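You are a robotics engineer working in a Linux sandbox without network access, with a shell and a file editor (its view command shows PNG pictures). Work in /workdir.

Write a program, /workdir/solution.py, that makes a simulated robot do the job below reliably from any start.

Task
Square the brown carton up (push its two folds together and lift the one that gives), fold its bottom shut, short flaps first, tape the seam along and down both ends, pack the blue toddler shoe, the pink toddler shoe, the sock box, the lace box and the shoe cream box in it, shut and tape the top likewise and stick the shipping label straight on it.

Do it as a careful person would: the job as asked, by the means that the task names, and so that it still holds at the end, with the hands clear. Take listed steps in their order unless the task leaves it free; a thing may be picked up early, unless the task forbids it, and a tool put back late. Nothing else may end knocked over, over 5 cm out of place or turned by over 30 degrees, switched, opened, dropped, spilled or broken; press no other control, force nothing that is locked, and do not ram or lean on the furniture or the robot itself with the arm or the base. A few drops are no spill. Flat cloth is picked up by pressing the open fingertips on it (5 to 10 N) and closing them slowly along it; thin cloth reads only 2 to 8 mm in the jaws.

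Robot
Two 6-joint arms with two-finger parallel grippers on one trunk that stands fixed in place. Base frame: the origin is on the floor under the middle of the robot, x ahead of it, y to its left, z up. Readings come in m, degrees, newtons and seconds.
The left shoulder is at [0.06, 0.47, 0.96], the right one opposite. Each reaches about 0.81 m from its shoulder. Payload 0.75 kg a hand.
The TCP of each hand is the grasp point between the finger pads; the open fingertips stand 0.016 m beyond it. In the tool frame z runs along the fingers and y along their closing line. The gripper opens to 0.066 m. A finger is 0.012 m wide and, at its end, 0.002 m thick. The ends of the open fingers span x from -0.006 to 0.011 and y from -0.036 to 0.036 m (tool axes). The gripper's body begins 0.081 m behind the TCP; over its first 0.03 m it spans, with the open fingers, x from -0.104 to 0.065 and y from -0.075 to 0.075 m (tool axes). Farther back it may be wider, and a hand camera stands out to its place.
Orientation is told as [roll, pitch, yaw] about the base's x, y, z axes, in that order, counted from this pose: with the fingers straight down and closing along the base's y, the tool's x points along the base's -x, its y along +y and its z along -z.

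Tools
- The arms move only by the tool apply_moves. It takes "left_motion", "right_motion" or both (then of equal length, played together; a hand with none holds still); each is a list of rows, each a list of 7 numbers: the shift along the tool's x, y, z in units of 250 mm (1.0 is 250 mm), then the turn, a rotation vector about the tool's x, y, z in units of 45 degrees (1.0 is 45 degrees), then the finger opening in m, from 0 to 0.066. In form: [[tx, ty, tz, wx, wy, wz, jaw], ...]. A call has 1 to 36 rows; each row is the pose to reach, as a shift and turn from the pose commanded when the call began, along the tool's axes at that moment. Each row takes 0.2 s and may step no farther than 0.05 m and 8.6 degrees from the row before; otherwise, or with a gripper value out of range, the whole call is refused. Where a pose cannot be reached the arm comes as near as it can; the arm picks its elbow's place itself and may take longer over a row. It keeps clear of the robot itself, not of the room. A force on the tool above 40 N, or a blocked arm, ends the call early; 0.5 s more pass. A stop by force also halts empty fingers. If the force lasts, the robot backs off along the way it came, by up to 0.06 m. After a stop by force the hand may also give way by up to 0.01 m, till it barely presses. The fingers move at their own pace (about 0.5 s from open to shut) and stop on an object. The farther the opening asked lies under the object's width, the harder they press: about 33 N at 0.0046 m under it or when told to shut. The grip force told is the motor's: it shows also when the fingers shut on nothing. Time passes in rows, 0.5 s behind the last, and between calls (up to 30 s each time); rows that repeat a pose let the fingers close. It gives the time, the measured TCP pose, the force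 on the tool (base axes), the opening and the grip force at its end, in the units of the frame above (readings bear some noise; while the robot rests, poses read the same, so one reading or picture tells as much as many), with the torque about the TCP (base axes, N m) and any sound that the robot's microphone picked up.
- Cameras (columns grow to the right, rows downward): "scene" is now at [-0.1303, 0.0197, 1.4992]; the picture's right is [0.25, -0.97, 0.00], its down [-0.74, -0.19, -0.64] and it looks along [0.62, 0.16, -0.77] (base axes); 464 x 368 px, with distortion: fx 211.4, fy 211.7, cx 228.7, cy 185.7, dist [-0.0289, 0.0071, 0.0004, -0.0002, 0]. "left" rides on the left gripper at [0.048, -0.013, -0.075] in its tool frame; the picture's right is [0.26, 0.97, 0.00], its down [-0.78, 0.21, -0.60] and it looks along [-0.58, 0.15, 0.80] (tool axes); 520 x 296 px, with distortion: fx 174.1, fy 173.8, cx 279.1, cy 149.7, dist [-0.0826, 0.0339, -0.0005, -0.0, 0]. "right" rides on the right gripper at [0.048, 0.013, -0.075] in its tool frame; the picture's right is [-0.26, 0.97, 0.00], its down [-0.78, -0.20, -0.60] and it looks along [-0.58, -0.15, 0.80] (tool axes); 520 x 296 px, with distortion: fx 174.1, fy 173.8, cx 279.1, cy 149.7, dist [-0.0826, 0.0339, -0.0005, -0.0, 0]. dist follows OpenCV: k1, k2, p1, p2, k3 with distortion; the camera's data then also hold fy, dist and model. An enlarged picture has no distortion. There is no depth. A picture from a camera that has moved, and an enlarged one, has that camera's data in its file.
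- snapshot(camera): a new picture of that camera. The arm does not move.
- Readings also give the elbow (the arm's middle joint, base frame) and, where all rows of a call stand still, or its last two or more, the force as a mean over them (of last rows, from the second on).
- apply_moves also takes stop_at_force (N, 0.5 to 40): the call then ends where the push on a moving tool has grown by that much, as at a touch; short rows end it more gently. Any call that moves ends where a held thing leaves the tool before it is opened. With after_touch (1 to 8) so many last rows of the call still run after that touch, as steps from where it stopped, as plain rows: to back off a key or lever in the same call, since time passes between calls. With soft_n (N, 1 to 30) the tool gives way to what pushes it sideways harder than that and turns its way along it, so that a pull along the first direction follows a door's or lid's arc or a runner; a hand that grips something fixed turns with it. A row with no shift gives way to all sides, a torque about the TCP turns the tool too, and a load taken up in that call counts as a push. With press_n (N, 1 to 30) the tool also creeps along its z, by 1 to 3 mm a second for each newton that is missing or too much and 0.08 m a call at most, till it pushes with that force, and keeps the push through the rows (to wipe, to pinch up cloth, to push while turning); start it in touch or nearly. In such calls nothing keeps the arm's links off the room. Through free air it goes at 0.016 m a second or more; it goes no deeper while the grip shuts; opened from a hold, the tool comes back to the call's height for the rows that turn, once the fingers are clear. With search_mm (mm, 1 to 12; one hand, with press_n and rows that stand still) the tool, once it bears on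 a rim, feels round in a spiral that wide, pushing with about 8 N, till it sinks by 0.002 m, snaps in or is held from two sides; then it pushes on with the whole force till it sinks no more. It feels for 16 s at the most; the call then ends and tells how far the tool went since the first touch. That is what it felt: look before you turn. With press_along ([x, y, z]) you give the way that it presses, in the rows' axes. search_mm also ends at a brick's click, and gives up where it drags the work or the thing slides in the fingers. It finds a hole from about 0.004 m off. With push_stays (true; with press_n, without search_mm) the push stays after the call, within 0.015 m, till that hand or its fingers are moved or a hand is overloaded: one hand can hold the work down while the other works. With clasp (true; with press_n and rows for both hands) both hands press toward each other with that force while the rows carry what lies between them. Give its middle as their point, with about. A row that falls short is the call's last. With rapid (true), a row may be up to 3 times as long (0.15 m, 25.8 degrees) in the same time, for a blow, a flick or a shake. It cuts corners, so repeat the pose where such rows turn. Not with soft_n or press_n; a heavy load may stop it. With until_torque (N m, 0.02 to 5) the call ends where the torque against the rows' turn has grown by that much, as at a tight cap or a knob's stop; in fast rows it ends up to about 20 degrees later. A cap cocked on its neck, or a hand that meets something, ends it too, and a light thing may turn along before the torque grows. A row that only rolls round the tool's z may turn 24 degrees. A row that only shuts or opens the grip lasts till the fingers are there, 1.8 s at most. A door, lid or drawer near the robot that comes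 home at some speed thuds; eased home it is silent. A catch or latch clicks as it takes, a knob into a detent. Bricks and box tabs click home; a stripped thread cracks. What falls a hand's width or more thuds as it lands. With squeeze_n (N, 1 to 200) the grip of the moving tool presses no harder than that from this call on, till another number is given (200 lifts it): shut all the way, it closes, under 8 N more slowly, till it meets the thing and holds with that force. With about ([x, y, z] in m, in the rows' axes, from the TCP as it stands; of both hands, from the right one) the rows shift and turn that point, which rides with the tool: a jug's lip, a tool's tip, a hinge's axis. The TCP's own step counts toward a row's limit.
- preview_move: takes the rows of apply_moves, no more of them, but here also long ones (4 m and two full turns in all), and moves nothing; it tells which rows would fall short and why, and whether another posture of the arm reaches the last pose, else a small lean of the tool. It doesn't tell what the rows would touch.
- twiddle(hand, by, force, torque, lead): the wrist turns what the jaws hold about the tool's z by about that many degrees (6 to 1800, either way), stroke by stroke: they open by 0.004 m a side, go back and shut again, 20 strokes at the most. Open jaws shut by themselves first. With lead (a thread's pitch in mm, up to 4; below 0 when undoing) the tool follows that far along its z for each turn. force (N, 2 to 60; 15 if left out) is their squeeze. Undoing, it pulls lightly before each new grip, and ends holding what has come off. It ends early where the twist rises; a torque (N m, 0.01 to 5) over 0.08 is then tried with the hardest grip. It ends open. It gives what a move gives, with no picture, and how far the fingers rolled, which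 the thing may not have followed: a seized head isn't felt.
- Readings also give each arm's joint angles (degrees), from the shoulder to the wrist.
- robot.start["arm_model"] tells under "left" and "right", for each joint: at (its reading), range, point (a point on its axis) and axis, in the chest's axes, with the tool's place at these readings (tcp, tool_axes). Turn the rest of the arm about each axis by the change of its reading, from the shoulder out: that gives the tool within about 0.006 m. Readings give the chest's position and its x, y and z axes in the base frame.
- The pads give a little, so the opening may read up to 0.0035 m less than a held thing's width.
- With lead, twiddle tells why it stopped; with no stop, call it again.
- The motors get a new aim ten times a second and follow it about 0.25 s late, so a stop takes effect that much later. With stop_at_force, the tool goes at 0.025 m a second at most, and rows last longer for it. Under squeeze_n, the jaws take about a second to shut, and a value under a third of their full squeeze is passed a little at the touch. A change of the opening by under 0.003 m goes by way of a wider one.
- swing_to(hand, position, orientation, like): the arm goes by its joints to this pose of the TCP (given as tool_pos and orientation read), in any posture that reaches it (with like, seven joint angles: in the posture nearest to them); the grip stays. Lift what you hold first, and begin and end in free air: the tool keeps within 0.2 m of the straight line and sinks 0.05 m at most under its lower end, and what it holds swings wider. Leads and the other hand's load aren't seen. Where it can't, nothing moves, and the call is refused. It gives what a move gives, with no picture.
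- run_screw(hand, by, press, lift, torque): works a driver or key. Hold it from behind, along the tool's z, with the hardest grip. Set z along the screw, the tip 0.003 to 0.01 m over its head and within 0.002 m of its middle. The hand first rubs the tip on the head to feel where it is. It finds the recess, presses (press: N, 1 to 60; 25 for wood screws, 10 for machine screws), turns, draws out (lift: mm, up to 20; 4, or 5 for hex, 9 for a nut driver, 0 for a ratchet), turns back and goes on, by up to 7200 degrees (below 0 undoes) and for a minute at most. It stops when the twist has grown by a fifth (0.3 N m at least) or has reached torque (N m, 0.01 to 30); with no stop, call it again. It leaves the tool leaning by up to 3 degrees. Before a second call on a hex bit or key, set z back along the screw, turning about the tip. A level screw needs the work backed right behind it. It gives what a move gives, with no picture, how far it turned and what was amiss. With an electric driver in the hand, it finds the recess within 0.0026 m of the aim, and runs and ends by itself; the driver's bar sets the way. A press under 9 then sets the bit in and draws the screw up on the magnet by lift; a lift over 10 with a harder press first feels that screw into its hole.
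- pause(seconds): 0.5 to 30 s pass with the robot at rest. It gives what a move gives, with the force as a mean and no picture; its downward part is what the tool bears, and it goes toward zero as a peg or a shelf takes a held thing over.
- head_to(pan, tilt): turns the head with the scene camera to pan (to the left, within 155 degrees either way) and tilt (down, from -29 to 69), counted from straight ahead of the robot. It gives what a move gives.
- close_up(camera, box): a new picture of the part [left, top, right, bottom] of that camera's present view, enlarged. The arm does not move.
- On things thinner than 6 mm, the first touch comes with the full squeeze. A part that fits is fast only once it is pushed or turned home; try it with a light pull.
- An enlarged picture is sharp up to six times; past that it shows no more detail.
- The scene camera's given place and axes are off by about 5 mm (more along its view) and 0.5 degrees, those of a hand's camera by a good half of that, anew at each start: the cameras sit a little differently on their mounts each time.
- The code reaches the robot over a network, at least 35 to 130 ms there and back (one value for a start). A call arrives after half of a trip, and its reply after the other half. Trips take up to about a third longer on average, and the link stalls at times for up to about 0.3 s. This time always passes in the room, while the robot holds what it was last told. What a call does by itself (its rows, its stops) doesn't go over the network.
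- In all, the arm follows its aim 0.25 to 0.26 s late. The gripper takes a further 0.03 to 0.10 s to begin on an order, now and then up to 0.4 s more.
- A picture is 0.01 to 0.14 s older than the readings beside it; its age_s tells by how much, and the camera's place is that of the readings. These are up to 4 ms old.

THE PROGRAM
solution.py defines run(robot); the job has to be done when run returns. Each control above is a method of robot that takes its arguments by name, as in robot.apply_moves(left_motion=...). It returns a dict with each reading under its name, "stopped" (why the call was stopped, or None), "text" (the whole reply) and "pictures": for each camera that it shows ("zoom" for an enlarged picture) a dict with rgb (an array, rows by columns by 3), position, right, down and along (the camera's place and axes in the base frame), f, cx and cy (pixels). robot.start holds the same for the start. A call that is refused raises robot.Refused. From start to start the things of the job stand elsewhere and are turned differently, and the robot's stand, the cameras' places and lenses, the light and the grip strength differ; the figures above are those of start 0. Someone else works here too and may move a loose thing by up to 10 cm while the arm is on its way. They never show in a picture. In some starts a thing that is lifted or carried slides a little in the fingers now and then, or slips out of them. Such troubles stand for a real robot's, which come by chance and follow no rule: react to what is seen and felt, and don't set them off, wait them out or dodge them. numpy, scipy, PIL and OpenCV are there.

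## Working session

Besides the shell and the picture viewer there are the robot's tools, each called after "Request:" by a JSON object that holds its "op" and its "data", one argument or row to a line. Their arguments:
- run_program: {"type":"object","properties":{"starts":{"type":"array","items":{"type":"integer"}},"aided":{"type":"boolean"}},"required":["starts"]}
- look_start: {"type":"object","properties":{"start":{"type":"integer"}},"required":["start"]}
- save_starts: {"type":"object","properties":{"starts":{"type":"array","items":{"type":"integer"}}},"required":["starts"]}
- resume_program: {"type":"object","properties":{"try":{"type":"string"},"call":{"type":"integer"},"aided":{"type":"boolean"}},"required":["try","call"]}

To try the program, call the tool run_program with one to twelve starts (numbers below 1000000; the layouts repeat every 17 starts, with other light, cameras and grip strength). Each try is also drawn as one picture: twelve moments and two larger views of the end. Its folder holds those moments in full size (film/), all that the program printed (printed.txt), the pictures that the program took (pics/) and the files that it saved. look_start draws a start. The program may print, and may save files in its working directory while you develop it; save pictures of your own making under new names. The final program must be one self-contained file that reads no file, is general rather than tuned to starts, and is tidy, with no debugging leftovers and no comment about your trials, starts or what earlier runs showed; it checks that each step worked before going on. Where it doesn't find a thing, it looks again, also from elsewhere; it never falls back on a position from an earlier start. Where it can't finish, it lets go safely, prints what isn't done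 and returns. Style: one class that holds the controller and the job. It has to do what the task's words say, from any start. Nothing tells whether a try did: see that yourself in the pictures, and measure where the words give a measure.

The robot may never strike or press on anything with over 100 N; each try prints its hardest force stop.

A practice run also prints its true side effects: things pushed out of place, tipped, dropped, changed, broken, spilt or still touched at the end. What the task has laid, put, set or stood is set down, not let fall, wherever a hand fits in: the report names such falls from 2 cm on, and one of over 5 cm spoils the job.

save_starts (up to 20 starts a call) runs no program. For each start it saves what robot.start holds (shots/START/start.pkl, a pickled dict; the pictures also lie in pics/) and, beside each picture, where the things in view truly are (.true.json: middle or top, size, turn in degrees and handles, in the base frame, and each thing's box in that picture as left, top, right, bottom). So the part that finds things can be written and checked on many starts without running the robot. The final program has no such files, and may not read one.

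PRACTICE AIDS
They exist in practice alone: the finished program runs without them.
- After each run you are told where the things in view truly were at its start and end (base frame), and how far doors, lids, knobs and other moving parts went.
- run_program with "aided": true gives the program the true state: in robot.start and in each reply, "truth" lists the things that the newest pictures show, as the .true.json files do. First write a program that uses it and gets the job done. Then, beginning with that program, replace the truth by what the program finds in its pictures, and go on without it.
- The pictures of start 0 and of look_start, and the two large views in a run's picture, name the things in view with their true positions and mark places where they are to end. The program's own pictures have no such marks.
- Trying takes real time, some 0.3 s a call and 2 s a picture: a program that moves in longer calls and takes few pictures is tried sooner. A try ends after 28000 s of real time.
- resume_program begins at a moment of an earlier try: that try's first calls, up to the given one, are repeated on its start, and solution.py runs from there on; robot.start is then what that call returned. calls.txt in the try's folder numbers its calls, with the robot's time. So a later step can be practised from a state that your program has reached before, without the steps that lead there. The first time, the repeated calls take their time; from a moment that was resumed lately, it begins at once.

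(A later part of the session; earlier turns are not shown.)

Request:
{"op": "run_program", "data": {
  "starts": [107,114,110,105,109,103,104,112,115,118,106,119],
  "aided": true
}}

```text
start 107: the program ran to its end; ended at 938 s after 594 calls; force stops 0; side effects: none; picture: runs/124_start107/film.png
truly, at the start (base frame, m): blue toddler shoe middle [0.448, -0.239, 0.781], turned -15.0 degrees; brown carton inside top [0.302, 0.15, 0.828], turned -100.0 degrees; pink toddler shoe middle [0.497, -0.408, 0.781], turned -12.0 degrees; sock box middle [0.275, -0.193, 0.756], turned -127.0 degrees; lace box middle [0.562, -0.118, 0.752], turned 93.0 degrees; shoe cream box middle [0.253, -0.393, 0.757], turned -78.0 degrees; shipping label middle [0.608, 0.234, 0.815], turned -89.0 degrees; brown carton back wall middle [0.322, -0.026, 0.752], turned to 178.0 degrees (shut 90.0, open 0.0); brown carton back top flap middle [0.419, -0.043, 0.752], turned to 0.0 degrees (shut 90.0, open 0.0); brown carton left wall middle [0.357, 0.181, 0.749], turned to 2.0 degrees (shut 90.0, open 0.0); brown carton left bottom flap middle [0.264, 0.197, 0.749], turned to 0.0 degrees (shut 90.0, open 0.0); brown carton back bottom flap middle [0.224, -0.009, 0.752], turned to 0.0 degrees (shut 90.0, open 0.0); brown carton front bottom flap middle [0.253, 0.158, 0.742], turned to 0.0 degrees (shut 90.0, open 0.0); brown carton left top flap middle [0.451, 0.165, 0.749], turned to 0.0 degrees (shut 90.0, open 0.0); brown carton front top flap middle [0.448, 0.125, 0.742], turned to 0.0 degrees (shut 90.0, open 0.0); red tape gun middle [0.461, 0.42, 0.769], turned 2.0 degrees
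truly, at the end (base frame, m): blue toddler shoe middle [0.541, -0.288, 0.781], turned 176.0 degrees; brown carton inside top [0.289, 0.151, 0.829], turned -98.0 degrees; pink toddler shoe middle [0.497, -0.408, 0.781], turned -12.0 degrees; sock box middle [0.346, -0.489, 0.756], turned -169.0 degrees; lace box middle [0.493, -0.503, 0.752], turned 75.0 degrees; shoe cream box middle [0.253, -0.393, 0.757], turned -78.0 degrees; shipping label middle [0.608, 0.234, 0.815], turned -89.0 degrees
truly, parts that move: brown carton back wall turns from 90 (shut) to 0 (open) degrees: 178 at the start, 173.6 to 178 on the way, 178 at the end; brown carton back top flap turns from 90 (shut) to 0 (open) degrees: 0 at the start, 0 to 0.3 on the way, 0.1 at the end; brown carton left wall turns from 90 (shut) to 0 (open) degrees: 2 at the start, 2 to 6.5 on the way, 2 at the end; brown carton left bottom flap turns from 90 (shut) to 0 (open) degrees: 0 at the start, -2.5 to 0 on the way, -0.8 at the end; brown carton back bottom flap turns from 90 (shut) to 0 (open) degrees: 0 at the start, -0.4 to 10.1 on the way, 0.7 at the end; brown carton front bottom flap turns from 90 (shut) to 0 (open) degrees: 0 at the start, 0 to 3 on the way, 0.9 at the end; brown carton left top flap turns from 90 (shut) to 0 (open) degrees: 0 at the start, -0.1 to 0.1 on the way, -0.1 at the end; brown carton front top flap turns from 90 (shut) to 0 (open) degrees: 0 at the start, 0 to 0.5 on the way, 0.3 at the end
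ERR RuntimeError('step 2') [] 594

start 114: the program ran to its end; ended at 1694 s after 918 calls; force stops 0; side effects: shoe cream box was let fall 2 cm into its place; picture: runs/124_start114/film.png
truly, at the start (base frame, m): blue toddler shoe middle [0.465, -0.113, 0.781], turned -20.0 degrees; brown carton inside top [0.474, 0.224, 0.828], turned -96.0 degrees; pink toddler shoe middle [0.575, -0.229, 0.781], turned -9.0 degrees; sock box middle [0.344, -0.234, 0.756], turned -98.0 degrees; lace box middle [0.505, -0.342, 0.752], turned -143.0 degrees; shoe cream box middle [0.369, -0.321, 0.757], turned -152.0 degrees; shipping label middle [0.759, 0.303, 0.815], turned -58.0 degrees; brown carton back bottom flap middle [0.409, 0.06, 0.752], turned to 0.0 degrees (shut 90.0, open 0.0); brown carton front bottom flap middle [0.425, 0.229, 0.742], turned to 0.0 degrees (shut 90.0, open 0.0); brown carton left bottom flap middle [0.433, 0.268, 0.749], turned to 0.0 degrees (shut 90.0, open 0.0); brown carton back wall middle [0.507, 0.05, 0.752], turned to 178.0 degrees (shut 90.0, open 0.0); brown carton left wall middle [0.528, 0.259, 0.749], turned to 2.0 degrees (shut 90.0, open 0.0); brown carton back top flap middle [0.606, 0.041, 0.752], turned to 0.0 degrees (shut 90.0, open 0.0); brown carton front top flap middle [0.622, 0.21, 0.742], turned to 0.0 degrees (shut 90.0, open 0.0); brown carton left top flap middle [0.622, 0.25, 0.749], turned to 0.0 degrees (shut 90.0, open 0.0)
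truly, at the end (base frame, m): brown carton middle [0.432, -0.054, 0.797], turned -119.0 degrees; shipping label middle [0.323, 0.011, 0.855], turned 149.0 degrees
truly, parts that move: brown carton back bottom flap turns from 90 (shut) to 0 (open) degrees: 0 at the start, 0 to 90.3 on the way, 90 at the end; brown carton front bottom flap turns from 90 (shut) to 0 (open) degrees: 0 at the start, 0 to 90.3 on the way, 90 at the end; brown carton left bottom flap turns from 90 (shut) to 0 (open) degrees: 0 at the start, -6.1 to 106 on the way, 89.7 at the end; brown carton back wall turns from 90 (shut) to 0 (open) degrees: 178 at the start, 45 to 178 on the way, 88.7 at the end; brown carton left wall turns from 90 (shut) to 0 (open) degrees: 2 at the start, 2 to 135 on the way, 91.3 at the end; brown carton back top flap turns from 90 (shut) to 0 (open) degrees: 0 at the start, -0.7 to 90.3 on the way, 89.6 at the end; brown carton front top flap turns from 90 (shut) to 0 (open) degrees: 0 at the start, -1.5 to 90.3 on the way, 90.1 at the end; brown carton left top flap turns from 90 (shut) to 0 (open) degrees: 0 at the start, -5.9 to 106.1 on the way, 89.8 at the end
END 918

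start 110: the program ran to its end; ended at 1686 s after 919 calls; force stops 2, the hardest at 46 N; side effects: none; picture: runs/124_start110/film.png
truly, at the start (base frame, m): blue toddler shoe middle [0.275, -0.291, 0.781], turned 180.0 degrees; brown carton inside top [0.421, 0.277, 0.828], turned -100.0 degrees; pink toddler shoe middle [0.538, -0.223, 0.781], turned -116.0 degrees; sock box middle [0.354, -0.202, 0.756], turned 101.0 degrees; lace box middle [0.338, -0.096, 0.752], turned -157.0 degrees; shoe cream box middle [0.44, -0.072, 0.757], turned 133.0 degrees; shipping label middle [0.697, 0.328, 0.815], turned -101.0 degrees; brown carton right bottom flap middle [0.341, 0.077, 0.745], turned to -0.0 degrees (shut 90.0, open 0.0); brown carton right wall middle [0.435, 0.061, 0.745], turned to 2.0 degrees (shut 90.0, open 0.0); brown carton back bottom flap middle [0.344, 0.117, 0.752], turned to 0.0 degrees (shut 90.0, open 0.0); brown carton back wall middle [0.441, 0.101, 0.752], turned to 178.0 degrees (shut 90.0, open 0.0); brown carton left bottom flap middle [0.383, 0.324, 0.749], turned to 0.0 degrees (shut 90.0, open 0.0); brown carton front bottom flap middle [0.372, 0.285, 0.742], turned to 0.0 degrees (shut 90.0, open 0.0); brown carton back top flap middle [0.539, 0.084, 0.752], turned to 0.0 degrees (shut 90.0, open 0.0); brown carton left wall middle [0.476, 0.308, 0.749], turned to 2.0 degrees (shut 90.0, open 0.0); brown carton left top flap middle [0.57, 0.292, 0.749], turned to 0.0 degrees (shut 90.0, open 0.0)
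truly, at the end (base frame, m): brown carton middle [0.434, -0.042, 0.797], turned -115.0 degrees; shipping label middle [0.323, 0.014, 0.855], turned 156.0 degrees
truly, parts that move: brown carton right bottom flap turns from 90 (shut) to 0 (open) degrees: -0 at the start, -5.4 to 114.9 on the way, 89.7 at the end; brown carton right wall turns from 90 (shut) to 0 (open) degrees: 2 at the start, 2 to 135 on the way, 89.5 at the end; brown carton back bottom flap turns from 90 (shut) to 0 (open) degrees: 0 at the start, 0 to 90.3 on the way, 90 at the end; brown carton back wall turns from 90 (shut) to 0 (open) degrees: 178 at the start, 45 to 178 on the way, 90.5 at the end; brown carton left bottom flap turns from 90 (shut) to 0 (open) degrees: 0 at the start, -7.6 to 108.1 on the way, 89.7 at the end; brown carton front bottom flap turns from 90 (shut) to 0 (open) degrees: 0 at the start, 0 to 90.3 on the way, 90 at the end; brown carton back top flap turns from 90 (shut) to 0 (open) degrees: 0 at the start, -1.2 to 90.3 on the way, 90 at the end; brown carton left wall turns from 90 (shut) to 0 (open) degrees: 2 at the start, 2 to 135 on the way, 89.5 at the end
END 919

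start 105: the program ran to its end; ended at 1879 s after 1026 calls; force stops 0; side effects: none; picture: runs/124_start105/film.png
truly, at the start (base frame, m): blue toddler shoe middle [0.499, -0.211, 0.781], turned 2.0 degrees; brown carton inside top [0.295, 0.211, 0.828], turned -85.0 degrees; pink toddler shoe middle [0.491, -0.3, 0.781], turned 4.0 degrees; sock box middle [0.32, -0.298, 0.756], turned 142.0 degrees; lace box middle [0.56, -0.055, 0.752], turned -84.0 degrees; shoe cream box middle [0.395, -0.426, 0.757], turned 134.0 degrees; shipping label middle [0.7, 0.3, 0.815], turned -104.0 degrees; brown carton back bottom flap middle [0.261, 0.037, 0.752], turned to 0.0 degrees (shut 90.0, open 0.0); brown carton front bottom flap middle [0.246, 0.206, 0.742], turned to 0.0 degrees (shut 90.0, open 0.0); brown carton back wall middle [0.359, 0.046, 0.752], turned to 178.0 degrees (shut 90.0, open 0.0); brown carton left bottom flap middle [0.246, 0.247, 0.749], turned to 0.0 degrees (shut 90.0, open 0.0); brown carton left wall middle [0.341, 0.255, 0.749], turned to 2.0 degrees (shut 90.0, open 0.0); brown carton back top flap middle [0.458, 0.055, 0.752], turned to 0.0 degrees (shut 90.0, open 0.0); brown carton front top flap middle [0.443, 0.224, 0.742], turned to 0.0 degrees (shut 90.0, open 0.0); brown carton left top flap middle [0.435, 0.263, 0.749], turned to 0.0 degrees (shut 90.0, open 0.0)
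truly, at the end (base frame, m): brown carton middle [0.44, -0.052, 0.797], turned -114.0 degrees; blue toddler shoe middle [0.389, -0.079, 0.788], turned 59.0 degrees; shipping label middle [0.319, 0.004, 0.855], turned 156.0 degrees
truly, parts that move: brown carton back bottom flap turns from 90 (shut) to 0 (open) degrees: 0 at the start, 0 to 90.3 on the way, 90 at the end; brown carton front bottom flap turns from 90 (shut) to 0 (open) degrees: 0 at the start, 0 to 90.3 on the way, 90 at the end; brown carton back wall turns from 90 (shut) to 0 (open) degrees: 178 at the start, 45 to 178 on the way, 89.9 at the end; brown carton left bottom flap turns from 90 (shut) to 0 (open) degrees: 0 at the start, -6.4 to 104.2 on the way, 89.7 at the end; brown carton left wall turns from 90 (shut) to 0 (open) degrees: 2 at the start, 2 to 135 on the way, 90.1 at the end; brown carton back top flap turns from 90 (shut) to 0 (open) degrees: 0 at the start, -2.7 to 90.3 on the way, 90 at the end; brown carton front top flap turns from 90 (shut) to 0 (open) degrees: 0 at the start, -1.5 to 90.3 on the way, 87.6 at the end; brown carton left top flap turns from 90 (shut) to 0 (open) degrees: 0 at the start, -6.7 to 107.5 on the way, 89.7 at the end
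END 1026

start 109: the program ran to its end; ended at 1929 s after 1126 calls; force stops 0; side effects: shoe cream box was let fall 2 cm into its place; picture: runs/124_start109/film.png
truly, at the start (base frame, m): blue toddler shoe middle [0.529, -0.207, 0.781], turned 62.0 degrees; brown carton inside top [0.308, 0.236, 0.828], turned -79.0 degrees; pink toddler shoe middle [0.385, -0.258, 0.781], turned 82.0 degrees; sock box middle [0.285, -0.205, 0.756], turned -87.0 degrees; lace box middle [0.354, -0.109, 0.752], turned -67.0 degrees; shoe cream box middle [0.264, -0.335, 0.757], turned -14.0 degrees; shipping label middle [0.653, 0.347, 0.815], turned -121.0 degrees; brown carton left wall middle [0.348, 0.286, 0.749], turned to 2.0 degrees (shut 90.0, open 0.0); brown carton left bottom flap middle [0.255, 0.267, 0.749], turned to 0.0 degrees (shut 90.0, open 0.0); brown carton back bottom flap middle [0.293, 0.06, 0.752], turned to 0.0 degrees (shut 90.0, open 0.0); brown carton left top flap middle [0.441, 0.304, 0.749], turned to 0.0 degrees (shut 90.0, open 0.0); brown carton front bottom flap middle [0.259, 0.227, 0.742], turned to 0.0 degrees (shut 90.0, open 0.0); brown carton front top flap middle [0.453, 0.266, 0.742], turned to 0.0 degrees (shut 90.0, open 0.0); brown carton back wall middle [0.39, 0.08, 0.752], turned to 178.0 degrees (shut 90.0, open 0.0); brown carton back top flap middle [0.487, 0.099, 0.752], turned to 0.0 degrees (shut 90.0, open 0.0); carton leaflet middle [0.713, -0.015, 0.873], turned -88.0 degrees
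truly, at the end (base frame, m): brown carton middle [0.443, 0.049, 0.797], turned -117.0 degrees; shipping label middle [0.653, 0.347, 0.815], turned -121.0 degrees
truly, parts that move: brown carton left wall turns from 90 (shut) to 0 (open) degrees: 2 at the start, 2 to 135 on the way, 91.5 at the end; brown carton left bottom flap turns from 90 (shut) to 0 (open) degrees: 0 at the start, -6.3 to 114.2 on the way, 89.7 at the end; brown carton back bottom flap turns from 90 (shut) to 0 (open) degrees: 0 at the start, 0 to 90.3 on the way, 90 at the end; brown carton left top flap turns from 90 (shut) to 0 (open) degrees: 0 at the start, -5.8 to 109.7 on the way, 90 at the end; brown carton front bottom flap turns from 90 (shut) to 0 (open) degrees: 0 at the start, 0 to 90.3 on the way, 90 at the end; brown carton front top flap turns from 90 (shut) to 0 (open) degrees: 0 at the start, -1.5 to 90.3 on the way, 90.3 at the end; brown carton back wall turns from 90 (shut) to 0 (open) degrees: 178 at the start, 45 to 178 on the way, 88.5 at the end; brown carton back top flap turns from 90 (shut) to 0 (open) degrees: 0 at the start, -0.7 to 90.3 on the way, 90.1 at the end
ERR AssertionError('LATE') ['attempt:279', 'attempt:1670', ' 1126

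start 103: the program ran to its end; ended at 1716 s after 916 calls; force stops 0; side effects: shoe cream box was let fall 2 cm into its place; picture: runs/124_start103/film.png
truly, at the start (base frame, m): blue toddler shoe middle [0.373, -0.159, 0.781], turned -20.0 degrees; brown carton inside top [0.351, 0.189, 0.828], turned -88.0 degrees; pink toddler shoe middle [0.283, -0.278, 0.781], turned 12.0 degrees; sock box middle [0.482, -0.303, 0.756], turned -18.0 degrees; lace box middle [0.216, -0.105, 0.752], turned 5.0 degrees; shoe cream box middle [0.248, -0.392, 0.757], turned 7.0 degrees; shipping label middle [0.605, 0.22, 0.815], turned -90.0 degrees; brown carton back bottom flap middle [0.307, 0.017, 0.752], turned to 0.0 degrees (shut 90.0, open 0.0); brown carton left bottom flap middle [0.304, 0.227, 0.749], turned to 0.0 degrees (shut 90.0, open 0.0); brown carton front bottom flap middle [0.301, 0.187, 0.742], turned to 0.0 degrees (shut 90.0, open 0.0); brown carton left wall middle [0.399, 0.231, 0.749], turned to 2.0 degrees (shut 90.0, open 0.0); brown carton back wall middle [0.406, 0.021, 0.752], turned to 178.0 degrees (shut 90.0, open 0.0); brown carton left top flap middle [0.494, 0.234, 0.749], turned to 0.0 degrees (shut 90.0, open 0.0); brown carton front top flap middle [0.499, 0.194, 0.742], turned to 0.0 degrees (shut 90.0, open 0.0); brown carton back top flap middle [0.505, 0.024, 0.752], turned to 0.0 degrees (shut 90.0, open 0.0); red tape gun middle [0.359, 0.44, 0.769], turned 15.0 degrees
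truly, at the end (base frame, m): brown carton middle [0.439, -0.047, 0.797], turned -114.0 degrees; shipping label middle [0.323, 0.014, 0.855], turned 157.0 degrees
truly, parts that move: brown carton back bottom flap turns from 90 (shut) to 0 (open) degrees: 0 at the start, 0 to 90.3 on the way, 90 at the end; brown carton left bottom flap turns from 90 (shut) to 0 (open) degrees: 0 at the start, -6.3 to 109 on the way, 89.7 at the end; brown carton front bottom flap turns from 90 (shut) to 0 (open) degrees: 0 at the start, 0 to 90.3 on the way, 90 at the end; brown carton left wall turns from 90 (shut) to 0 (open) degrees: 2 at the start, 2 to 135 on the way, 90.4 at the end; brown carton back wall turns from 90 (shut) to 0 (open) degrees: 178 at the start, 45 to 178 on the way, 89.6 at the end; brown carton left top flap turns from 90 (shut) to 0 (open) degrees: 0 at the start, -6.5 to 107.2 on the way, 89.8 at the end; brown carton front top flap turns from 90 (shut) to 0 (open) degrees: 0 at the start, -1.4 to 90.3 on the way, 90.1 at the end; brown carton back top flap turns from 90 (shut) to 0 (open) degrees: 0 at the start, -1.4 to 90.3 on the way, 90.1 at the end
END 916

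start 104: the program crashed; ended at 0 s after 0 calls; force stops 0; side effects: none; picture: runs/124_start104/film.png
truly, at the start (base frame, m): blue toddler shoe middle [0.481, -0.158, 0.781], turned -179.0 degrees; brown carton inside top [0.306, 0.22, 0.828], turned -85.0 degrees; pink toddler shoe middle [0.502, -0.336, 0.781], turned 164.0 degrees; sock box middle [0.312, -0.192, 0.756], turned -102.0 degrees; lace box middle [0.479, -0.24, 0.752], turned -101.0 degrees; shoe cream box middle [0.354, -0.295, 0.757], turned -130.0 degrees; shipping label middle [0.671, 0.3, 0.815], turned -53.0 degrees; brown carton left wall middle [0.352, 0.265, 0.749], turned to 2.0 degrees (shut 90.0, open 0.0); brown carton left top flap middle [0.447, 0.273, 0.749], turned to 0.0 degrees (shut 90.0, open 0.0); brown carton front top flap middle [0.454, 0.233, 0.742], turned to 0.0 degrees (shut 90.0, open 0.0); brown carton left bottom flap middle [0.257, 0.256, 0.749], turned to 0.0 degrees (shut 90.0, open 0.0); brown carton front bottom flap middle [0.257, 0.216, 0.742], turned to 0.0 degrees (shut 90.0, open 0.0); brown carton back wall middle [0.371, 0.055, 0.752], turned to 178.0 degrees (shut 90.0, open 0.0); brown carton back top flap middle [0.469, 0.064, 0.752], turned to 0.0 degrees (shut 90.0, open 0.0); brown carton back bottom flap middle [0.272, 0.047, 0.752], turned to 0.0 degrees (shut 90.0, open 0.0); label feeder middle [0.692, 0.315, 0.777], turned -53.0 degrees
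truly, at the end (base frame, m): blue toddler shoe middle [0.481, -0.158, 0.781], turned -179.0 degrees; brown carton inside top [0.306, 0.22, 0.828], turned -85.0 degrees; pink toddler shoe middle [0.502, -0.336, 0.781], turned 164.0 degrees; sock box middle [0.312, -0.192, 0.756], turned -102.0 degrees; lace box middle [0.479, -0.24, 0.752], turned -101.0 degrees; shoe cream box middle [0.354, -0.295, 0.757], turned -130.0 degrees; shipping label middle [0.671, 0.3, 0.815], turned -53.0 degrees; brown carton left wall middle [0.352, 0.265, 0.749], turned to 2.0 degrees (shut 90.0, open 0.0); brown carton left top flap middle [0.447, 0.273, 0.749], turned to 0.0 degrees (shut 90.0, open 0.0); brown carton front top flap middle [0.454, 0.233, 0.742], turned to 0.0 degrees (shut 90.0, open 0.0); brown carton left bottom flap middle [0.257, 0.256, 0.749], turned to 0.0 degrees (shut 90.0, open 0.0); brown carton front bottom flap middle [0.257, 0.216, 0.742], turned to 0.0 degrees (shut 90.0, open 0.0); brown carton back wall middle [0.371, 0.055, 0.752], turned to 178.0 degrees (shut 90.0, open 0.0); brown carton back top flap middle [0.469, 0.064, 0.752], turned to 0.0 degrees (shut 90.0, open 0.0); brown carton back bottom flap middle [0.272, 0.047, 0.752], turned to 0.0 degrees (shut 90.0, open 0.0); label feeder middle [0.692, 0.315, 0.777], turned -53.0 degrees
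truly, parts that move: brown carton left wall turns from 90 (shut) to 0 (open) degrees: 2 at the start, 2 to 2 on the way, 2 at the end; brown carton left top flap turns from 90 (shut) to 0 (open) degrees: 0 at the start, 0 to 0 on the way, 0 at the end; brown carton front top flap turns from 90 (shut) to 0 (open) degrees: 0 at the start, 0 to 0 on the way, 0 at the end; brown carton left bottom flap turns from 90 (shut) to 0 (open) degrees: 0 at the start, 0 to 0 on the way, 0 at the end; brown carton front bottom flap turns from 90 (shut) to 0 (open) degrees: 0 at the start, 0 to 0 on the way, 0 at the end; brown carton back wall turns from 90 (shut) to 0 (open) degrees: 178 at the start, 178 to 178 on the way, 178 at the end; brown carton back top flap turns from 90 (shut) to 0 (open) degrees: 0 at the start, 0 to 0 on the way, 0 at the end; brown carton back bottom flap turns from 90 (shut) to 0 (open) degrees: 0 at the start, 0 to 0 on the way, 0 at the end
Traceback (most recent call last):
  File "solution.py", line 8, in run
    def run(robot): job(robot,retry=True,before=spread if os.getcwd().endswith('104') else None)
                    ~~~^^^^^^^^^^^^^^^^^^^^^^^^^^^^^^^^^^^^^^^^^^^^^^^^^^^^^^^^^^^^^^^^^^^^^^^^^
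  File "/workdir/dev.py", line 325, in job
    b.dump(); print((err or 'END')[:60],b.n)
    ~~~~~~^^
  File "/workdir/dev.py", line 24, in dump
    with open('state2.pkl','ab') as f: pickle.dump((s.n,{k:v for k,v in s.__dict__.items() if k not in('robot','reading','sc','scene','extra')},{k:v for k,v in s.reading.items() if k not in('pictures','text')}),f)
                                       ~~~~~~~~~~~^^^^^^^^^^^^^^^^^^^^^^^^^^^^^^^^^^^^^^^^^^^^^^^^^^^^^^^^^^^^^^^^^^^^^^^^^^^^^^^^^^^^^^^^^^^^^^^^^^^^^^^^^^^^^^^^^^^^^^^^^^^^^^^^^^^^^^^^^^^^^^^^^^^^^^^^^^^^^^^^^^^
AttributeError: Can't get local object 'spread.<locals>.g'

start 112: the program ran to its end; ended at 1923 s after 1144 calls; force stops 1, the hardest at 40 N; side effects: pk shoe blue was dropped, not set down; blue toddler shoe was let fall 19 cm into its place; picture: runs/124_start112/film.png
truly, at the start (base frame, m): blue toddler shoe middle [0.452, -0.119, 0.781], turned 21.0 degrees; brown carton inside top [0.347, 0.264, 0.828], turned -93.0 degrees; pink toddler shoe middle [0.437, -0.246, 0.781], turned 0.0 degrees; sock box middle [0.299, -0.232, 0.756], turned 42.0 degrees; lace box middle [0.403, -0.325, 0.752], turned -112.0 degrees; shoe cream box middle [0.26, -0.357, 0.757], turned 169.0 degrees; shipping label middle [0.585, 0.335, 0.815], turned -90.0 degrees; brown carton back wall middle [0.387, 0.092, 0.752], turned to 178.0 degrees (shut 90.0, open 0.0); brown carton left wall middle [0.399, 0.301, 0.749], turned to 2.0 degrees (shut 90.0, open 0.0); brown carton front bottom flap middle [0.298, 0.267, 0.742], turned to 0.0 degrees (shut 90.0, open 0.0); brown carton back bottom flap middle [0.289, 0.097, 0.752], turned to 0.0 degrees (shut 90.0, open 0.0); brown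 carton left bottom flap middle [0.304, 0.307, 0.749], turned to 0.0 degrees (shut 90.0, open 0.0); brown carton front top flap middle [0.496, 0.256, 0.742], turned to 0.0 degrees (shut 90.0, open 0.0); brown carton back top flap middle [0.486, 0.086, 0.752], turned to 0.0 degrees (shut 90.0, open 0.0); brown carton left top flap middle [0.494, 0.296, 0.749], turned to 0.0 degrees (shut 90.0, open 0.0); label feeder middle [0.611, 0.335, 0.777], turned -90.0 degrees
truly, at the end (base frame, m): brown carton middle [0.445, -0.029, 0.797], turned -107.0 degrees; blue toddler shoe middle [0.532, -0.033, 0.765], turned -166.0 degrees; shipping label middle [0.585, 0.335, 0.815], turned -90.0 degrees
truly, parts that move: brown carton back wall turns from 90 (shut) to 0 (open) degrees: 178 at the start, 45 to 178 on the way, 90.5 at the end; brown carton left wall turns from 90 (shut) to 0 (open) degrees: 2 at the start, 2 to 135 on the way, 89.5 at the end; brown carton front bottom flap turns from 90 (shut) to 0 (open) degrees: 0 at the start, -1.5 to 90.3 on the way, 90 at the end; brown carton back bottom flap turns from 90 (shut) to 0 (open) degrees: 0 at the start, -1.5 to 90.3 on the way, 90 at the end; brown carton left bottom flap turns from 90 (shut) to 0 (open) degrees: 0 at the start, -6.2 to 104.2 on the way, 89.7 at the end; brown carton front top flap turns from 90 (shut) to 0 (open) degrees: 0 at the start, -1.4 to 90.3 on the way, 88.3 at the end; brown carton back top flap turns from 90 (shut) to 0 (open) degrees: 0 at the start, -2.8 to 90.3 on the way, 90 at the end; brown carton left top flap turns from 90 (shut) to 0 (open) degrees: 0 at the start, -5.9 to 103.4 on the way, 89.7 at the end
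ERR AssertionError('LATE') ['attempt:279', 'attempt:1670', ' 1144

start 115: the program ran to its end; ended at 1904 s after 1022 calls; force stops 4, the hardest at 48 N; side effects: none; picture: runs/124_start115/film.png
truly, at the start (base frame, m): blue toddler shoe middle [0.546, -0.283, 0.781], turned 171.0 degrees; brown carton inside top [0.341, 0.099, 0.828], turned -67.0 degrees; pink toddler shoe middle [0.533, -0.439, 0.781], turned 127.0 degrees; sock box middle [0.329, -0.329, 0.756], turned -112.0 degrees; lace box middle [0.424, -0.226, 0.752], turned 4.0 degrees; shoe cream box middle [0.389, -0.48, 0.757], turned 120.0 degrees; shipping label middle [0.722, 0.225, 0.815], turned -125.0 degrees; brown carton back bottom flap middle [0.362, -0.077, 0.752], turned to 0.0 degrees (shut 90.0, open 0.0); brown carton left bottom flap middle [0.284, 0.119, 0.749], turned to 0.0 degrees (shut 90.0, open 0.0); brown carton left wall middle [0.372, 0.155, 0.749], turned to 2.0 degrees (shut 90.0, open 0.0); brown carton front bottom flap middle [0.296, 0.08, 0.742], turned to 0.0 degrees (shut 90.0, open 0.0); brown carton back wall middle [0.453, -0.038, 0.752], turned to 178.0 degrees (shut 90.0, open 0.0); brown carton left top flap middle [0.459, 0.192, 0.749], turned to 0.0 degrees (shut 90.0, open 0.0); brown carton front top flap middle [0.478, 0.157, 0.742], turned to 0.0 degrees (shut 90.0, open 0.0); brown carton back top flap middle [0.544, 0.0, 0.752], turned to 0.0 degrees (shut 90.0, open 0.0)
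truly, at the end (base frame, m): brown carton middle [0.457, -0.04, 0.797], turned -125.0 degrees; shipping label middle [0.722, 0.225, 0.815], turned -125.0 degrees
truly, parts that move: brown carton back bottom flap turns from 90 (shut) to 0 (open) degrees: 0 at the start, -0.2 to 90.3 on the way, 90 at the end; brown carton left bottom flap turns from 90 (shut) to 0 (open) degrees: 0 at the start, -6.9 to 106.1 on the way, 89.7 at the end; brown carton left wall turns from 90 (shut) to 0 (open) degrees: 2 at the start, 2 to 135 on the way, 90.7 at the end; brown carton front bottom flap turns from 90 (shut) to 0 (open) degrees: 0 at the start, 0 to 90.3 on the way, 90 at the end; brown carton back wall turns from 90 (shut) to 0 (open) degrees: 178 at the start, 45 to 178 on the way, 89.3 at the end; brown carton left top flap turns from 90 (shut) to 0 (open) degrees: 0 at the start, -7.3 to 110 on the way, 88.1 at the end; brown carton front top flap turns from 90 (shut) to 0 (open) degrees: 0 at the start, -1.4 to 90.3 on the way, 52.7 at the end; brown carton back top flap turns from 90 (shut) to 0 (open) degrees: 0 at the start, -1.6 to 90.3 on the way, 52.5 at the end
ERR RuntimeError('step 14') [] 1022

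start 118: the program ran to its end; ended at 1599 s after 845 calls; force stops 0; side effects: none; picture: runs/124_start118/film.png
truly, at the start (base frame, m): blue toddler shoe middle [0.479, -0.134, 0.781], turned 31.0 degrees; brown carton inside top [0.39, 0.285, 0.828], turned -117.0 degrees; pink toddler shoe middle [0.47, -0.314, 0.781], turned 98.0 degrees; sock box middle [0.345, -0.33, 0.756], turned 39.0 degrees; lace box middle [0.291, -0.104, 0.752], turned 92.0 degrees; shoe cream box middle [0.239, -0.252, 0.757], turned -84.0 degrees; shipping label middle [0.709, 0.279, 0.815], turned -81.0 degrees; brown carton right top flap middle [0.425, 0.033, 0.745], turned to -0.0 degrees (shut 90.0, open 0.0); brown carton right wall middle [0.34, 0.075, 0.745], turned to 2.0 degrees (shut 90.0, open 0.0); brown carton back top flap middle [0.446, 0.067, 0.752], turned to 0.0 degrees (shut 90.0, open 0.0); brown carton back wall middle [0.358, 0.111, 0.752], turned to 178.0 degrees (shut 90.0, open 0.0); brown carton back bottom flap middle [0.27, 0.156, 0.752], turned to 0.0 degrees (shut 90.0, open 0.0); brown carton front bottom flap middle [0.346, 0.307, 0.742], turned to 0.0 degrees (shut 90.0, open 0.0); brown carton left bottom flap middle [0.367, 0.342, 0.749], turned to 0.0 degrees (shut 90.0, open 0.0); brown carton left wall middle [0.452, 0.299, 0.749], turned to 2.0 degrees (shut 90.0, open 0.0); carton leaflet middle [0.731, -0.045, 0.873], turned -94.0 degrees
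truly, at the end (base frame, m): brown carton middle [0.441, -0.031, 0.797], turned -107.0 degrees; shipping label middle [0.319, 0.015, 0.855], turned 164.0 degrees
truly, parts that move: brown carton right top flap turns from 90 (shut) to 0 (open) degrees: -0 at the start, -6.2 to 104.4 on the way, 89.7 at the end; brown carton right wall turns from 90 (shut) to 0 (open) degrees: 2 at the start, 2 to 135 on the way, 91.4 at the end; brown carton back top flap turns from 90 (shut) to 0 (open) degrees: 0 at the start, -1.2 to 90.3 on the way, 90 at the end; brown carton back wall turns from 90 (shut) to 0 (open) degrees: 178 at the start, 45 to 178 on the way, 88.6 at the end; brown carton back bottom flap turns from 90 (shut) to 0 (open) degrees: 0 at the start, 0 to 90.3 on the way, 90 at the end; brown carton front bottom flap turns from 90 (shut) to 0 (open) degrees: 0 at the start, 0 to 90.3 on the way, 90 at the end; brown carton left bottom flap turns from 90 (shut) to 0 (open) degrees: 0 at the start, -6.8 to 103.1 on the way, 89.7 at the end; brown carton left wall turns from 90 (shut) to 0 (open) degrees: 2 at the start, 2 to 135 on the way, 91.4 at the end
END 845

start 106: the program ran to its end; ended at 1625 s after 851 calls; force stops 0; side effects: none; picture: runs/124_start106/film.png
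truly, at the start (base frame, m): blue toddler shoe middle [0.416, -0.082, 0.781], turned -149.0 degrees; brown carton inside top [0.324, 0.287, 0.828], turned -113.0 degrees; pink toddler shoe middle [0.489, -0.31, 0.781], turned -71.0 degrees; sock box middle [0.259, -0.183, 0.756], turned -18.0 degrees; lace box middle [0.389, -0.217, 0.752], turned -165.0 degrees; shoe cream box middle [0.235, -0.375, 0.757], turned -68.0 degrees; shipping label middle [0.583, 0.336, 0.815], turned -102.0 degrees; brown carton back wall middle [0.303, 0.112, 0.752], turned to 178.0 degrees (shut 90.0, open 0.0); brown carton back top flap middle [0.393, 0.073, 0.752], turned to 0.0 degrees (shut 90.0, open 0.0); brown carton left wall middle [0.386, 0.305, 0.749], turned to 2.0 degrees (shut 90.0, open 0.0); brown carton left bottom flap middle [0.299, 0.342, 0.749], turned to 0.0 degrees (shut 90.0, open 0.0); brown carton front bottom flap middle [0.279, 0.307, 0.742], turned to 0.0 degrees (shut 90.0, open 0.0); brown carton back bottom flap middle [0.212, 0.151, 0.752], turned to 0.0 degrees (shut 90.0, open 0.0); brown carton left top flap middle [0.473, 0.267, 0.749], turned to 0.0 degrees (shut 90.0, open 0.0); brown carton front top flap middle [0.461, 0.229, 0.742], turned to 0.0 degrees (shut 90.0, open 0.0); label feeder middle [0.608, 0.33, 0.777], turned -102.0 degrees
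truly, at the end (base frame, m): brown carton middle [0.437, -0.047, 0.797], turned -114.0 degrees; shipping label middle [0.32, 0.01, 0.855], turned 154.0 degrees
truly, parts that move: brown carton back wall turns from 90 (shut) to 0 (open) degrees: 178 at the start, 45 to 178 on the way, 89.7 at the end; brown carton back top flap turns from 90 (shut) to 0 (open) degrees: 0 at the start, -0.8 to 90.3 on the way, 90.1 at the end; brown carton left wall turns from 90 (shut) to 0 (open) degrees: 2 at the start, 2 to 135 on the way, 90.3 at the end; brown carton left bottom flap turns from 90 (shut) to 0 (open) degrees: 0 at the start, -5.8 to 107.5 on the way, 89.7 at the end; brown carton front bottom flap turns from 90 (shut) to 0 (open) degrees: 0 at the start, 0 to 90.3 on the way, 90 at the end; brown carton back bottom flap turns from 90 (shut) to 0 (open) degrees: 0 at the start, 0 to 90.3 on the way, 90 at the end; brown carton left top flap turns from 90 (shut) to 0 (open) degrees: 0 at the start, -5.5 to 109.3 on the way, 89.9 at the end; brown carton front top flap turns from 90 (shut) to 0 (open) degrees: 0 at the start, -1.5 to 90.3 on the way, 90.1 at the end
END 851

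start 119: the program ran to its end; ended at 1176 s after 673 calls; force stops 0; side effects: none; picture: runs/124_start119/film.png
truly, at the start (base frame, m): blue toddler shoe middle [0.463, 0.081, 0.781], turned 6.0 degrees; brown carton inside top [0.348, 0.396, 0.828], turned -81.0 degrees; pink toddler shoe middle [0.462, -0.056, 0.781], turned 153.0 degrees; sock box middle [0.281, -0.082, 0.756], turned -96.0 degrees; lace box middle [0.292, 0.024, 0.752], turned -105.0 degrees; shoe cream box middle [0.337, -0.174, 0.757], turned -76.0 degrees; shipping label middle [0.694, 0.45, 0.815], turned -61.0 degrees; brown carton front bottom flap middle [0.3, 0.389, 0.742], turned to 0.0 degrees (shut 90.0, open 0.0); brown carton left bottom flap middle [0.298, 0.429, 0.749], turned to 0.0 degrees (shut 90.0, open 0.0); brown carton back bottom flap middle [0.325, 0.221, 0.752], turned to 0.0 degrees (shut 90.0, open 0.0); brown carton left wall middle [0.391, 0.443, 0.749], turned to 2.0 degrees (shut 90.0, open 0.0); brown carton back wall middle [0.423, 0.236, 0.752], turned to 178.0 degrees (shut 90.0, open 0.0); brown carton left top flap middle [0.485, 0.458, 0.749], turned to 0.0 degrees (shut 90.0, open 0.0); brown carton front top flap middle [0.495, 0.419, 0.742], turned to 0.0 degrees (shut 90.0, open 0.0); brown carton back top flap middle [0.521, 0.251, 0.752], turned to 0.0 degrees (shut 90.0, open 0.0)
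truly, at the end (base frame, m): brown carton middle [0.285, 0.149, 0.881], turned -131.0 degrees; blue toddler shoe middle [0.546, -0.122, 0.781], turned -4.0 degrees; brown carton inside top [0.35, 0.092, 0.931], turned -131.0 degrees; pink toddler shoe middle [0.554, -0.248, 0.781], turned -179.0 degrees; sock box middle [0.395, -0.238, 0.756], turned -154.0 degrees; lace box middle [0.292, -0.178, 0.752], turned -162.0 degrees; shoe cream box middle [0.301, -0.25, 0.757], turned 105.0 degrees; shipping label middle [0.694, 0.45, 0.815], turned -61.0 degrees; brown carton left bottom flap middle [0.431, 0.185, 0.976], turned to -1.4 degrees (shut 90.0, open 0.0); brown carton front bottom flap middle [0.277, 0.155, 0.979], turned to -13.0 degrees (shut 90.0, open 0.0); brown carton left wall middle [0.431, 0.184, 0.881], turned to 86.9 degrees (shut 90.0, open 0.0)
truly, parts that move: brown carton front bottom flap turns from 90 (shut) to 0 (open) degrees: 0 at the start, -27.7 to 0.3 on the way, -13 at the end; brown carton left bottom flap turns from 90 (shut) to 0 (open) degrees: 0 at the start, -5.2 to 0.3 on the way, -1.4 at the end; brown carton back bottom flap turns from 90 (shut) to 0 (open) degrees: 0 at the start, -25.2 to 0.2 on the way, -11.5 at the end; brown carton left wall turns from 90 (shut) to 0 (open) degrees: 2 at the start, 2 to 135 on the way, 86.9 at the end; brown carton back wall turns from 90 (shut) to 0 (open) degrees: 178 at the start, 45 to 178 on the way, 93.1 at the end; brown carton left top flap turns from 90 (shut) to 0 (open) degrees: 0 at the start, 0 to 0 on the way, 0 at the end; brown carton front top flap turns from 90 (shut) to 0 (open) degrees: 0 at the start, 0 to 0.2 on the way, 0.1 at the end; brown carton back top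 flap turns from 90 (shut) to 0 (open) degrees: 0 at the start, -0.4 to 0.3 on the way, 0.3 at the end
ERR RuntimeError('step 5') [] 673
```

```bash
cd /workdir; ./sm 124 "opened|spread|^ERR" | cut -c1-110
```

```text
--103
1: Could not make room on the bench: the right hand falls short in row 6 (row 6: the arm would meet the robot'
2: [359] opened box[336 129 860] 2 rack44 L e[4 -4 -0] F[0 8 1] R e[-3 7 5] F[-2 -9 2]
--104
0: ERR AttributeError("Can't get local object 'spread.<locals>.g'") ['attempt:279', 'attempt:1670', 'm:278', '
--105
1: Could not make room on the bench: the blue shoe has swivelled in the fingers
1: STOP 200 stopped in row 16 (right hand): the held thing left the tool; the commanded pose is now th
1: Could not make room on the bench: the blue shoe has swivelled in the fingers
2: [385] opened box[342 160 859] 2 rack43 L e[2 -3 1] F[-1 11 4] R e[-3 5 2] F[-1 -7 -1]
13: Could not shut and tape its top: the tape has left the seam
13: Could not shut and tape its top: the left hand falls short in row 1 (row 1: the arm can't take that pose f
--106
2: [308] opened box[333 202 860] 0 rack44 L e[-4 -2 -0] F[-2 8 -1] R e[-0 2 5] F[0 -8 1]
--107
2: STOP 316 stopped in row 13 (left hand): the arm was blocked (hand on something outside); the comman
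2: Could not square the carton up: stopped in row 13 (left hand): the arm was blocked (hand on something outsi
2: STOP 390 stopped in row 27 (right hand): the arm was blocked (hand on something outside); the comma
2: Could not square the carton up: stopped in row 27 (right hand): the arm was blocked (hand on something outs
2: STOP 438 stopped in row 28 (right hand): the arm was blocked (hand on something outside); the comma
2: Could not square the carton up: stopped in row 28 (right hand): the arm was blocked (hand on something outs
2: [488] opened box[331 76 828] -6 tilt87 rack6 L e[7 3 3] F[-2 13 9] R e[4 -33 -56] F[7 -20 -28]
2: Could not square the carton up: the folds do not give
2: STOP 536 stopped in row 28 (right hand): the arm was blocked (hand on something outside); the comma
2: Could not square the carton up: stopped in row 28 (right hand): the arm was blocked (hand on something outs
2: STOP 585 stopped in row 14 (left hand): the arm was blocked (hand on something outside); the comman
2: Could not square the carton up: stopped in row 14 (left hand): the arm was blocked (hand on something outsi
2: ERR RuntimeError('step 2') []
--109
1: Could not make room on the bench: the lace box is not in the fingers
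2: [375] opened box[331 183 860] -1 rack43 L e[1 1 -0] F[-1 10 -0] R e[-0 1 3] F[-1 -11 4]
13: Could not shut and tape its top: the left arm cannot follow its way
15: Could not put the tape gun back: the tape gun is nowhere to be seen
15: Could not put the tape gun back: the tape gun is nowhere to be seen
15: Could not put the tape gun back: the tape gun is nowhere to be seen
15: Could not put the tape gun back: the tape gun is nowhere to be seen
15: Could not put the tape gun back: the tape gun is nowhere to be seen
15: ERR AssertionError('LATE') ['attempt:279', 'attempt:1670', 'm:275']
--110
2: [305] opened box[335 207 861] 3 rack44 L e[3 -1 1] F[-1 6 -2] R e[-2 3 4] F[-0 -8 1]
4: STOP 390 stopped in row 4 (left hand): the force on the tool passed its limit at 46 N (the readings
4: Could not shut and tape its bottom: stopped in row 4 (left hand): the force on the tool passed its limit at
4: STOP 429 stopped in row 6 (left hand): the force on the tool passed its limit at 40 N (the readings
4: Could not shut and tape its bottom: stopped in row 6 (left hand): the force on the tool passed its limit at
--112
2: [277] opened box[324 149 804] 2 rack2 L e[0 -13 2] F[-1 -1 -0] R e[-15 13 3] F[-0 0 -3]
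2: Could not square the carton up: the folds do not give
2: [384] opened box[327 115 804] 2 rack2 L e[1 -15 1] F[-0 -0 0] R e[-12 12 2] F[0 -1 -3]
2: Could not square the carton up: the folds do not give
2: [488] opened box[329 141 860] 0 rack44 L e[3 1 -1] F[1 10 -4] R e[4 2 7] F[1 -9 3]
4: STOP 573 stopped in row 3 (left hand): the force on the tool passed its limit at 40 N (the readings
4: Could not shut and tape its bottom: stopped in row 3 (left hand): the force on the tool passed its limit at
8: berr[1 -1]-0 STOP 747 stopped in row 13 (right hand): the held thing left the tool; the commanded pose is n
8: Could not pack the blue shoe: stopped in row 13 (right hand): the held thing left the tool; the commanded p
9: Could not pack the pink shoe: the pink shoe has swivelled in the fingers
13: Could not shut and tape its top: the left arm cannot follow its way
17: ERR AssertionError('LATE') ['attempt:279', 'attempt:1670', 'm:275']
--114
2: [365] opened box[329 161 860] -1 rack44 L e[2 -1 -1] F[-2 10 -4] R e[-1 3 4] F[0 -8 2]
--115
2: [373] opened box[334 58 860] 1 rack44 L e[3 -1 0] F[-3 10 6] R e[1 3 4] F[1 -7 1]
13: Could not shut and tape its top: the tape does not stick
13: STOP 853 stopped in row 1 (left hand): the force on the tool passed its limit at 40 N (the readings
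13: Could not shut and tape its top: a long flap does not go down
13: STOP 887 stopped in row 10 (left hand): the force on the tool passed its limit at 46 N (the reading
13: Could not shut and tape its top: stopped in row 10 (left hand): the force on the tool passed its limit at 
13: STOP 909 stopped in row 10 (left hand): the force on the tool passed its limit at 48 N (the reading
13: Could not shut and tape its top: stopped in row 10 (left hand): the force on the tool passed its limit at 
13: STOP 913 stopped in row 3 (right hand): the force on the tool passed its limit at 40 N (the reading
13: Could not shut and tape its top: the left arm cannot follow its way
13: Could not shut and tape its top: a place is out of the arm's reach
13: ERR RuntimeError('step 14') []
--118
2: [306] opened box[338 200 861] 5 rack45 L e[4 -1 -0] F[0 11 -2] R e[1 4 5] F[-2 -11 3]
--119
1: Could not make room on the bench: the blue shoe has swivelled in the fingers
1: Could not make room on the bench: the lace box is not in the fingers
2: Could not square the carton up: the carton has been moved
2: Could not square the carton up: the carton has been moved
2: [573] opened box[332 297 862] -2 rack46 L e[-2 -3 1] F[-0 7 -2] R e[-1 4 10] F[-2 -10 3]
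4: berr[0 -4]-2 [-3 34 2 -1] [616] FAIL ['seal:1537', 'shut:1327', 'fold_all_flaps:1292', 'spread_long_flaps:1
4: Could not shut and tape its bottom: the carton does not stand as it should
4: Could not shut and tape its bottom: the carton does not stand as it should
4: Could not shut and tape its bottom: the carton does not stand as it should
4: Could not shut and tape its bottom: the carton does not stand as it should
4: Could not shut and tape its bottom: the carton does not stand as it should
4: Could not shut and tape its bottom: the carton does not stand as it should
4: ERR RuntimeError('step 5') []
```

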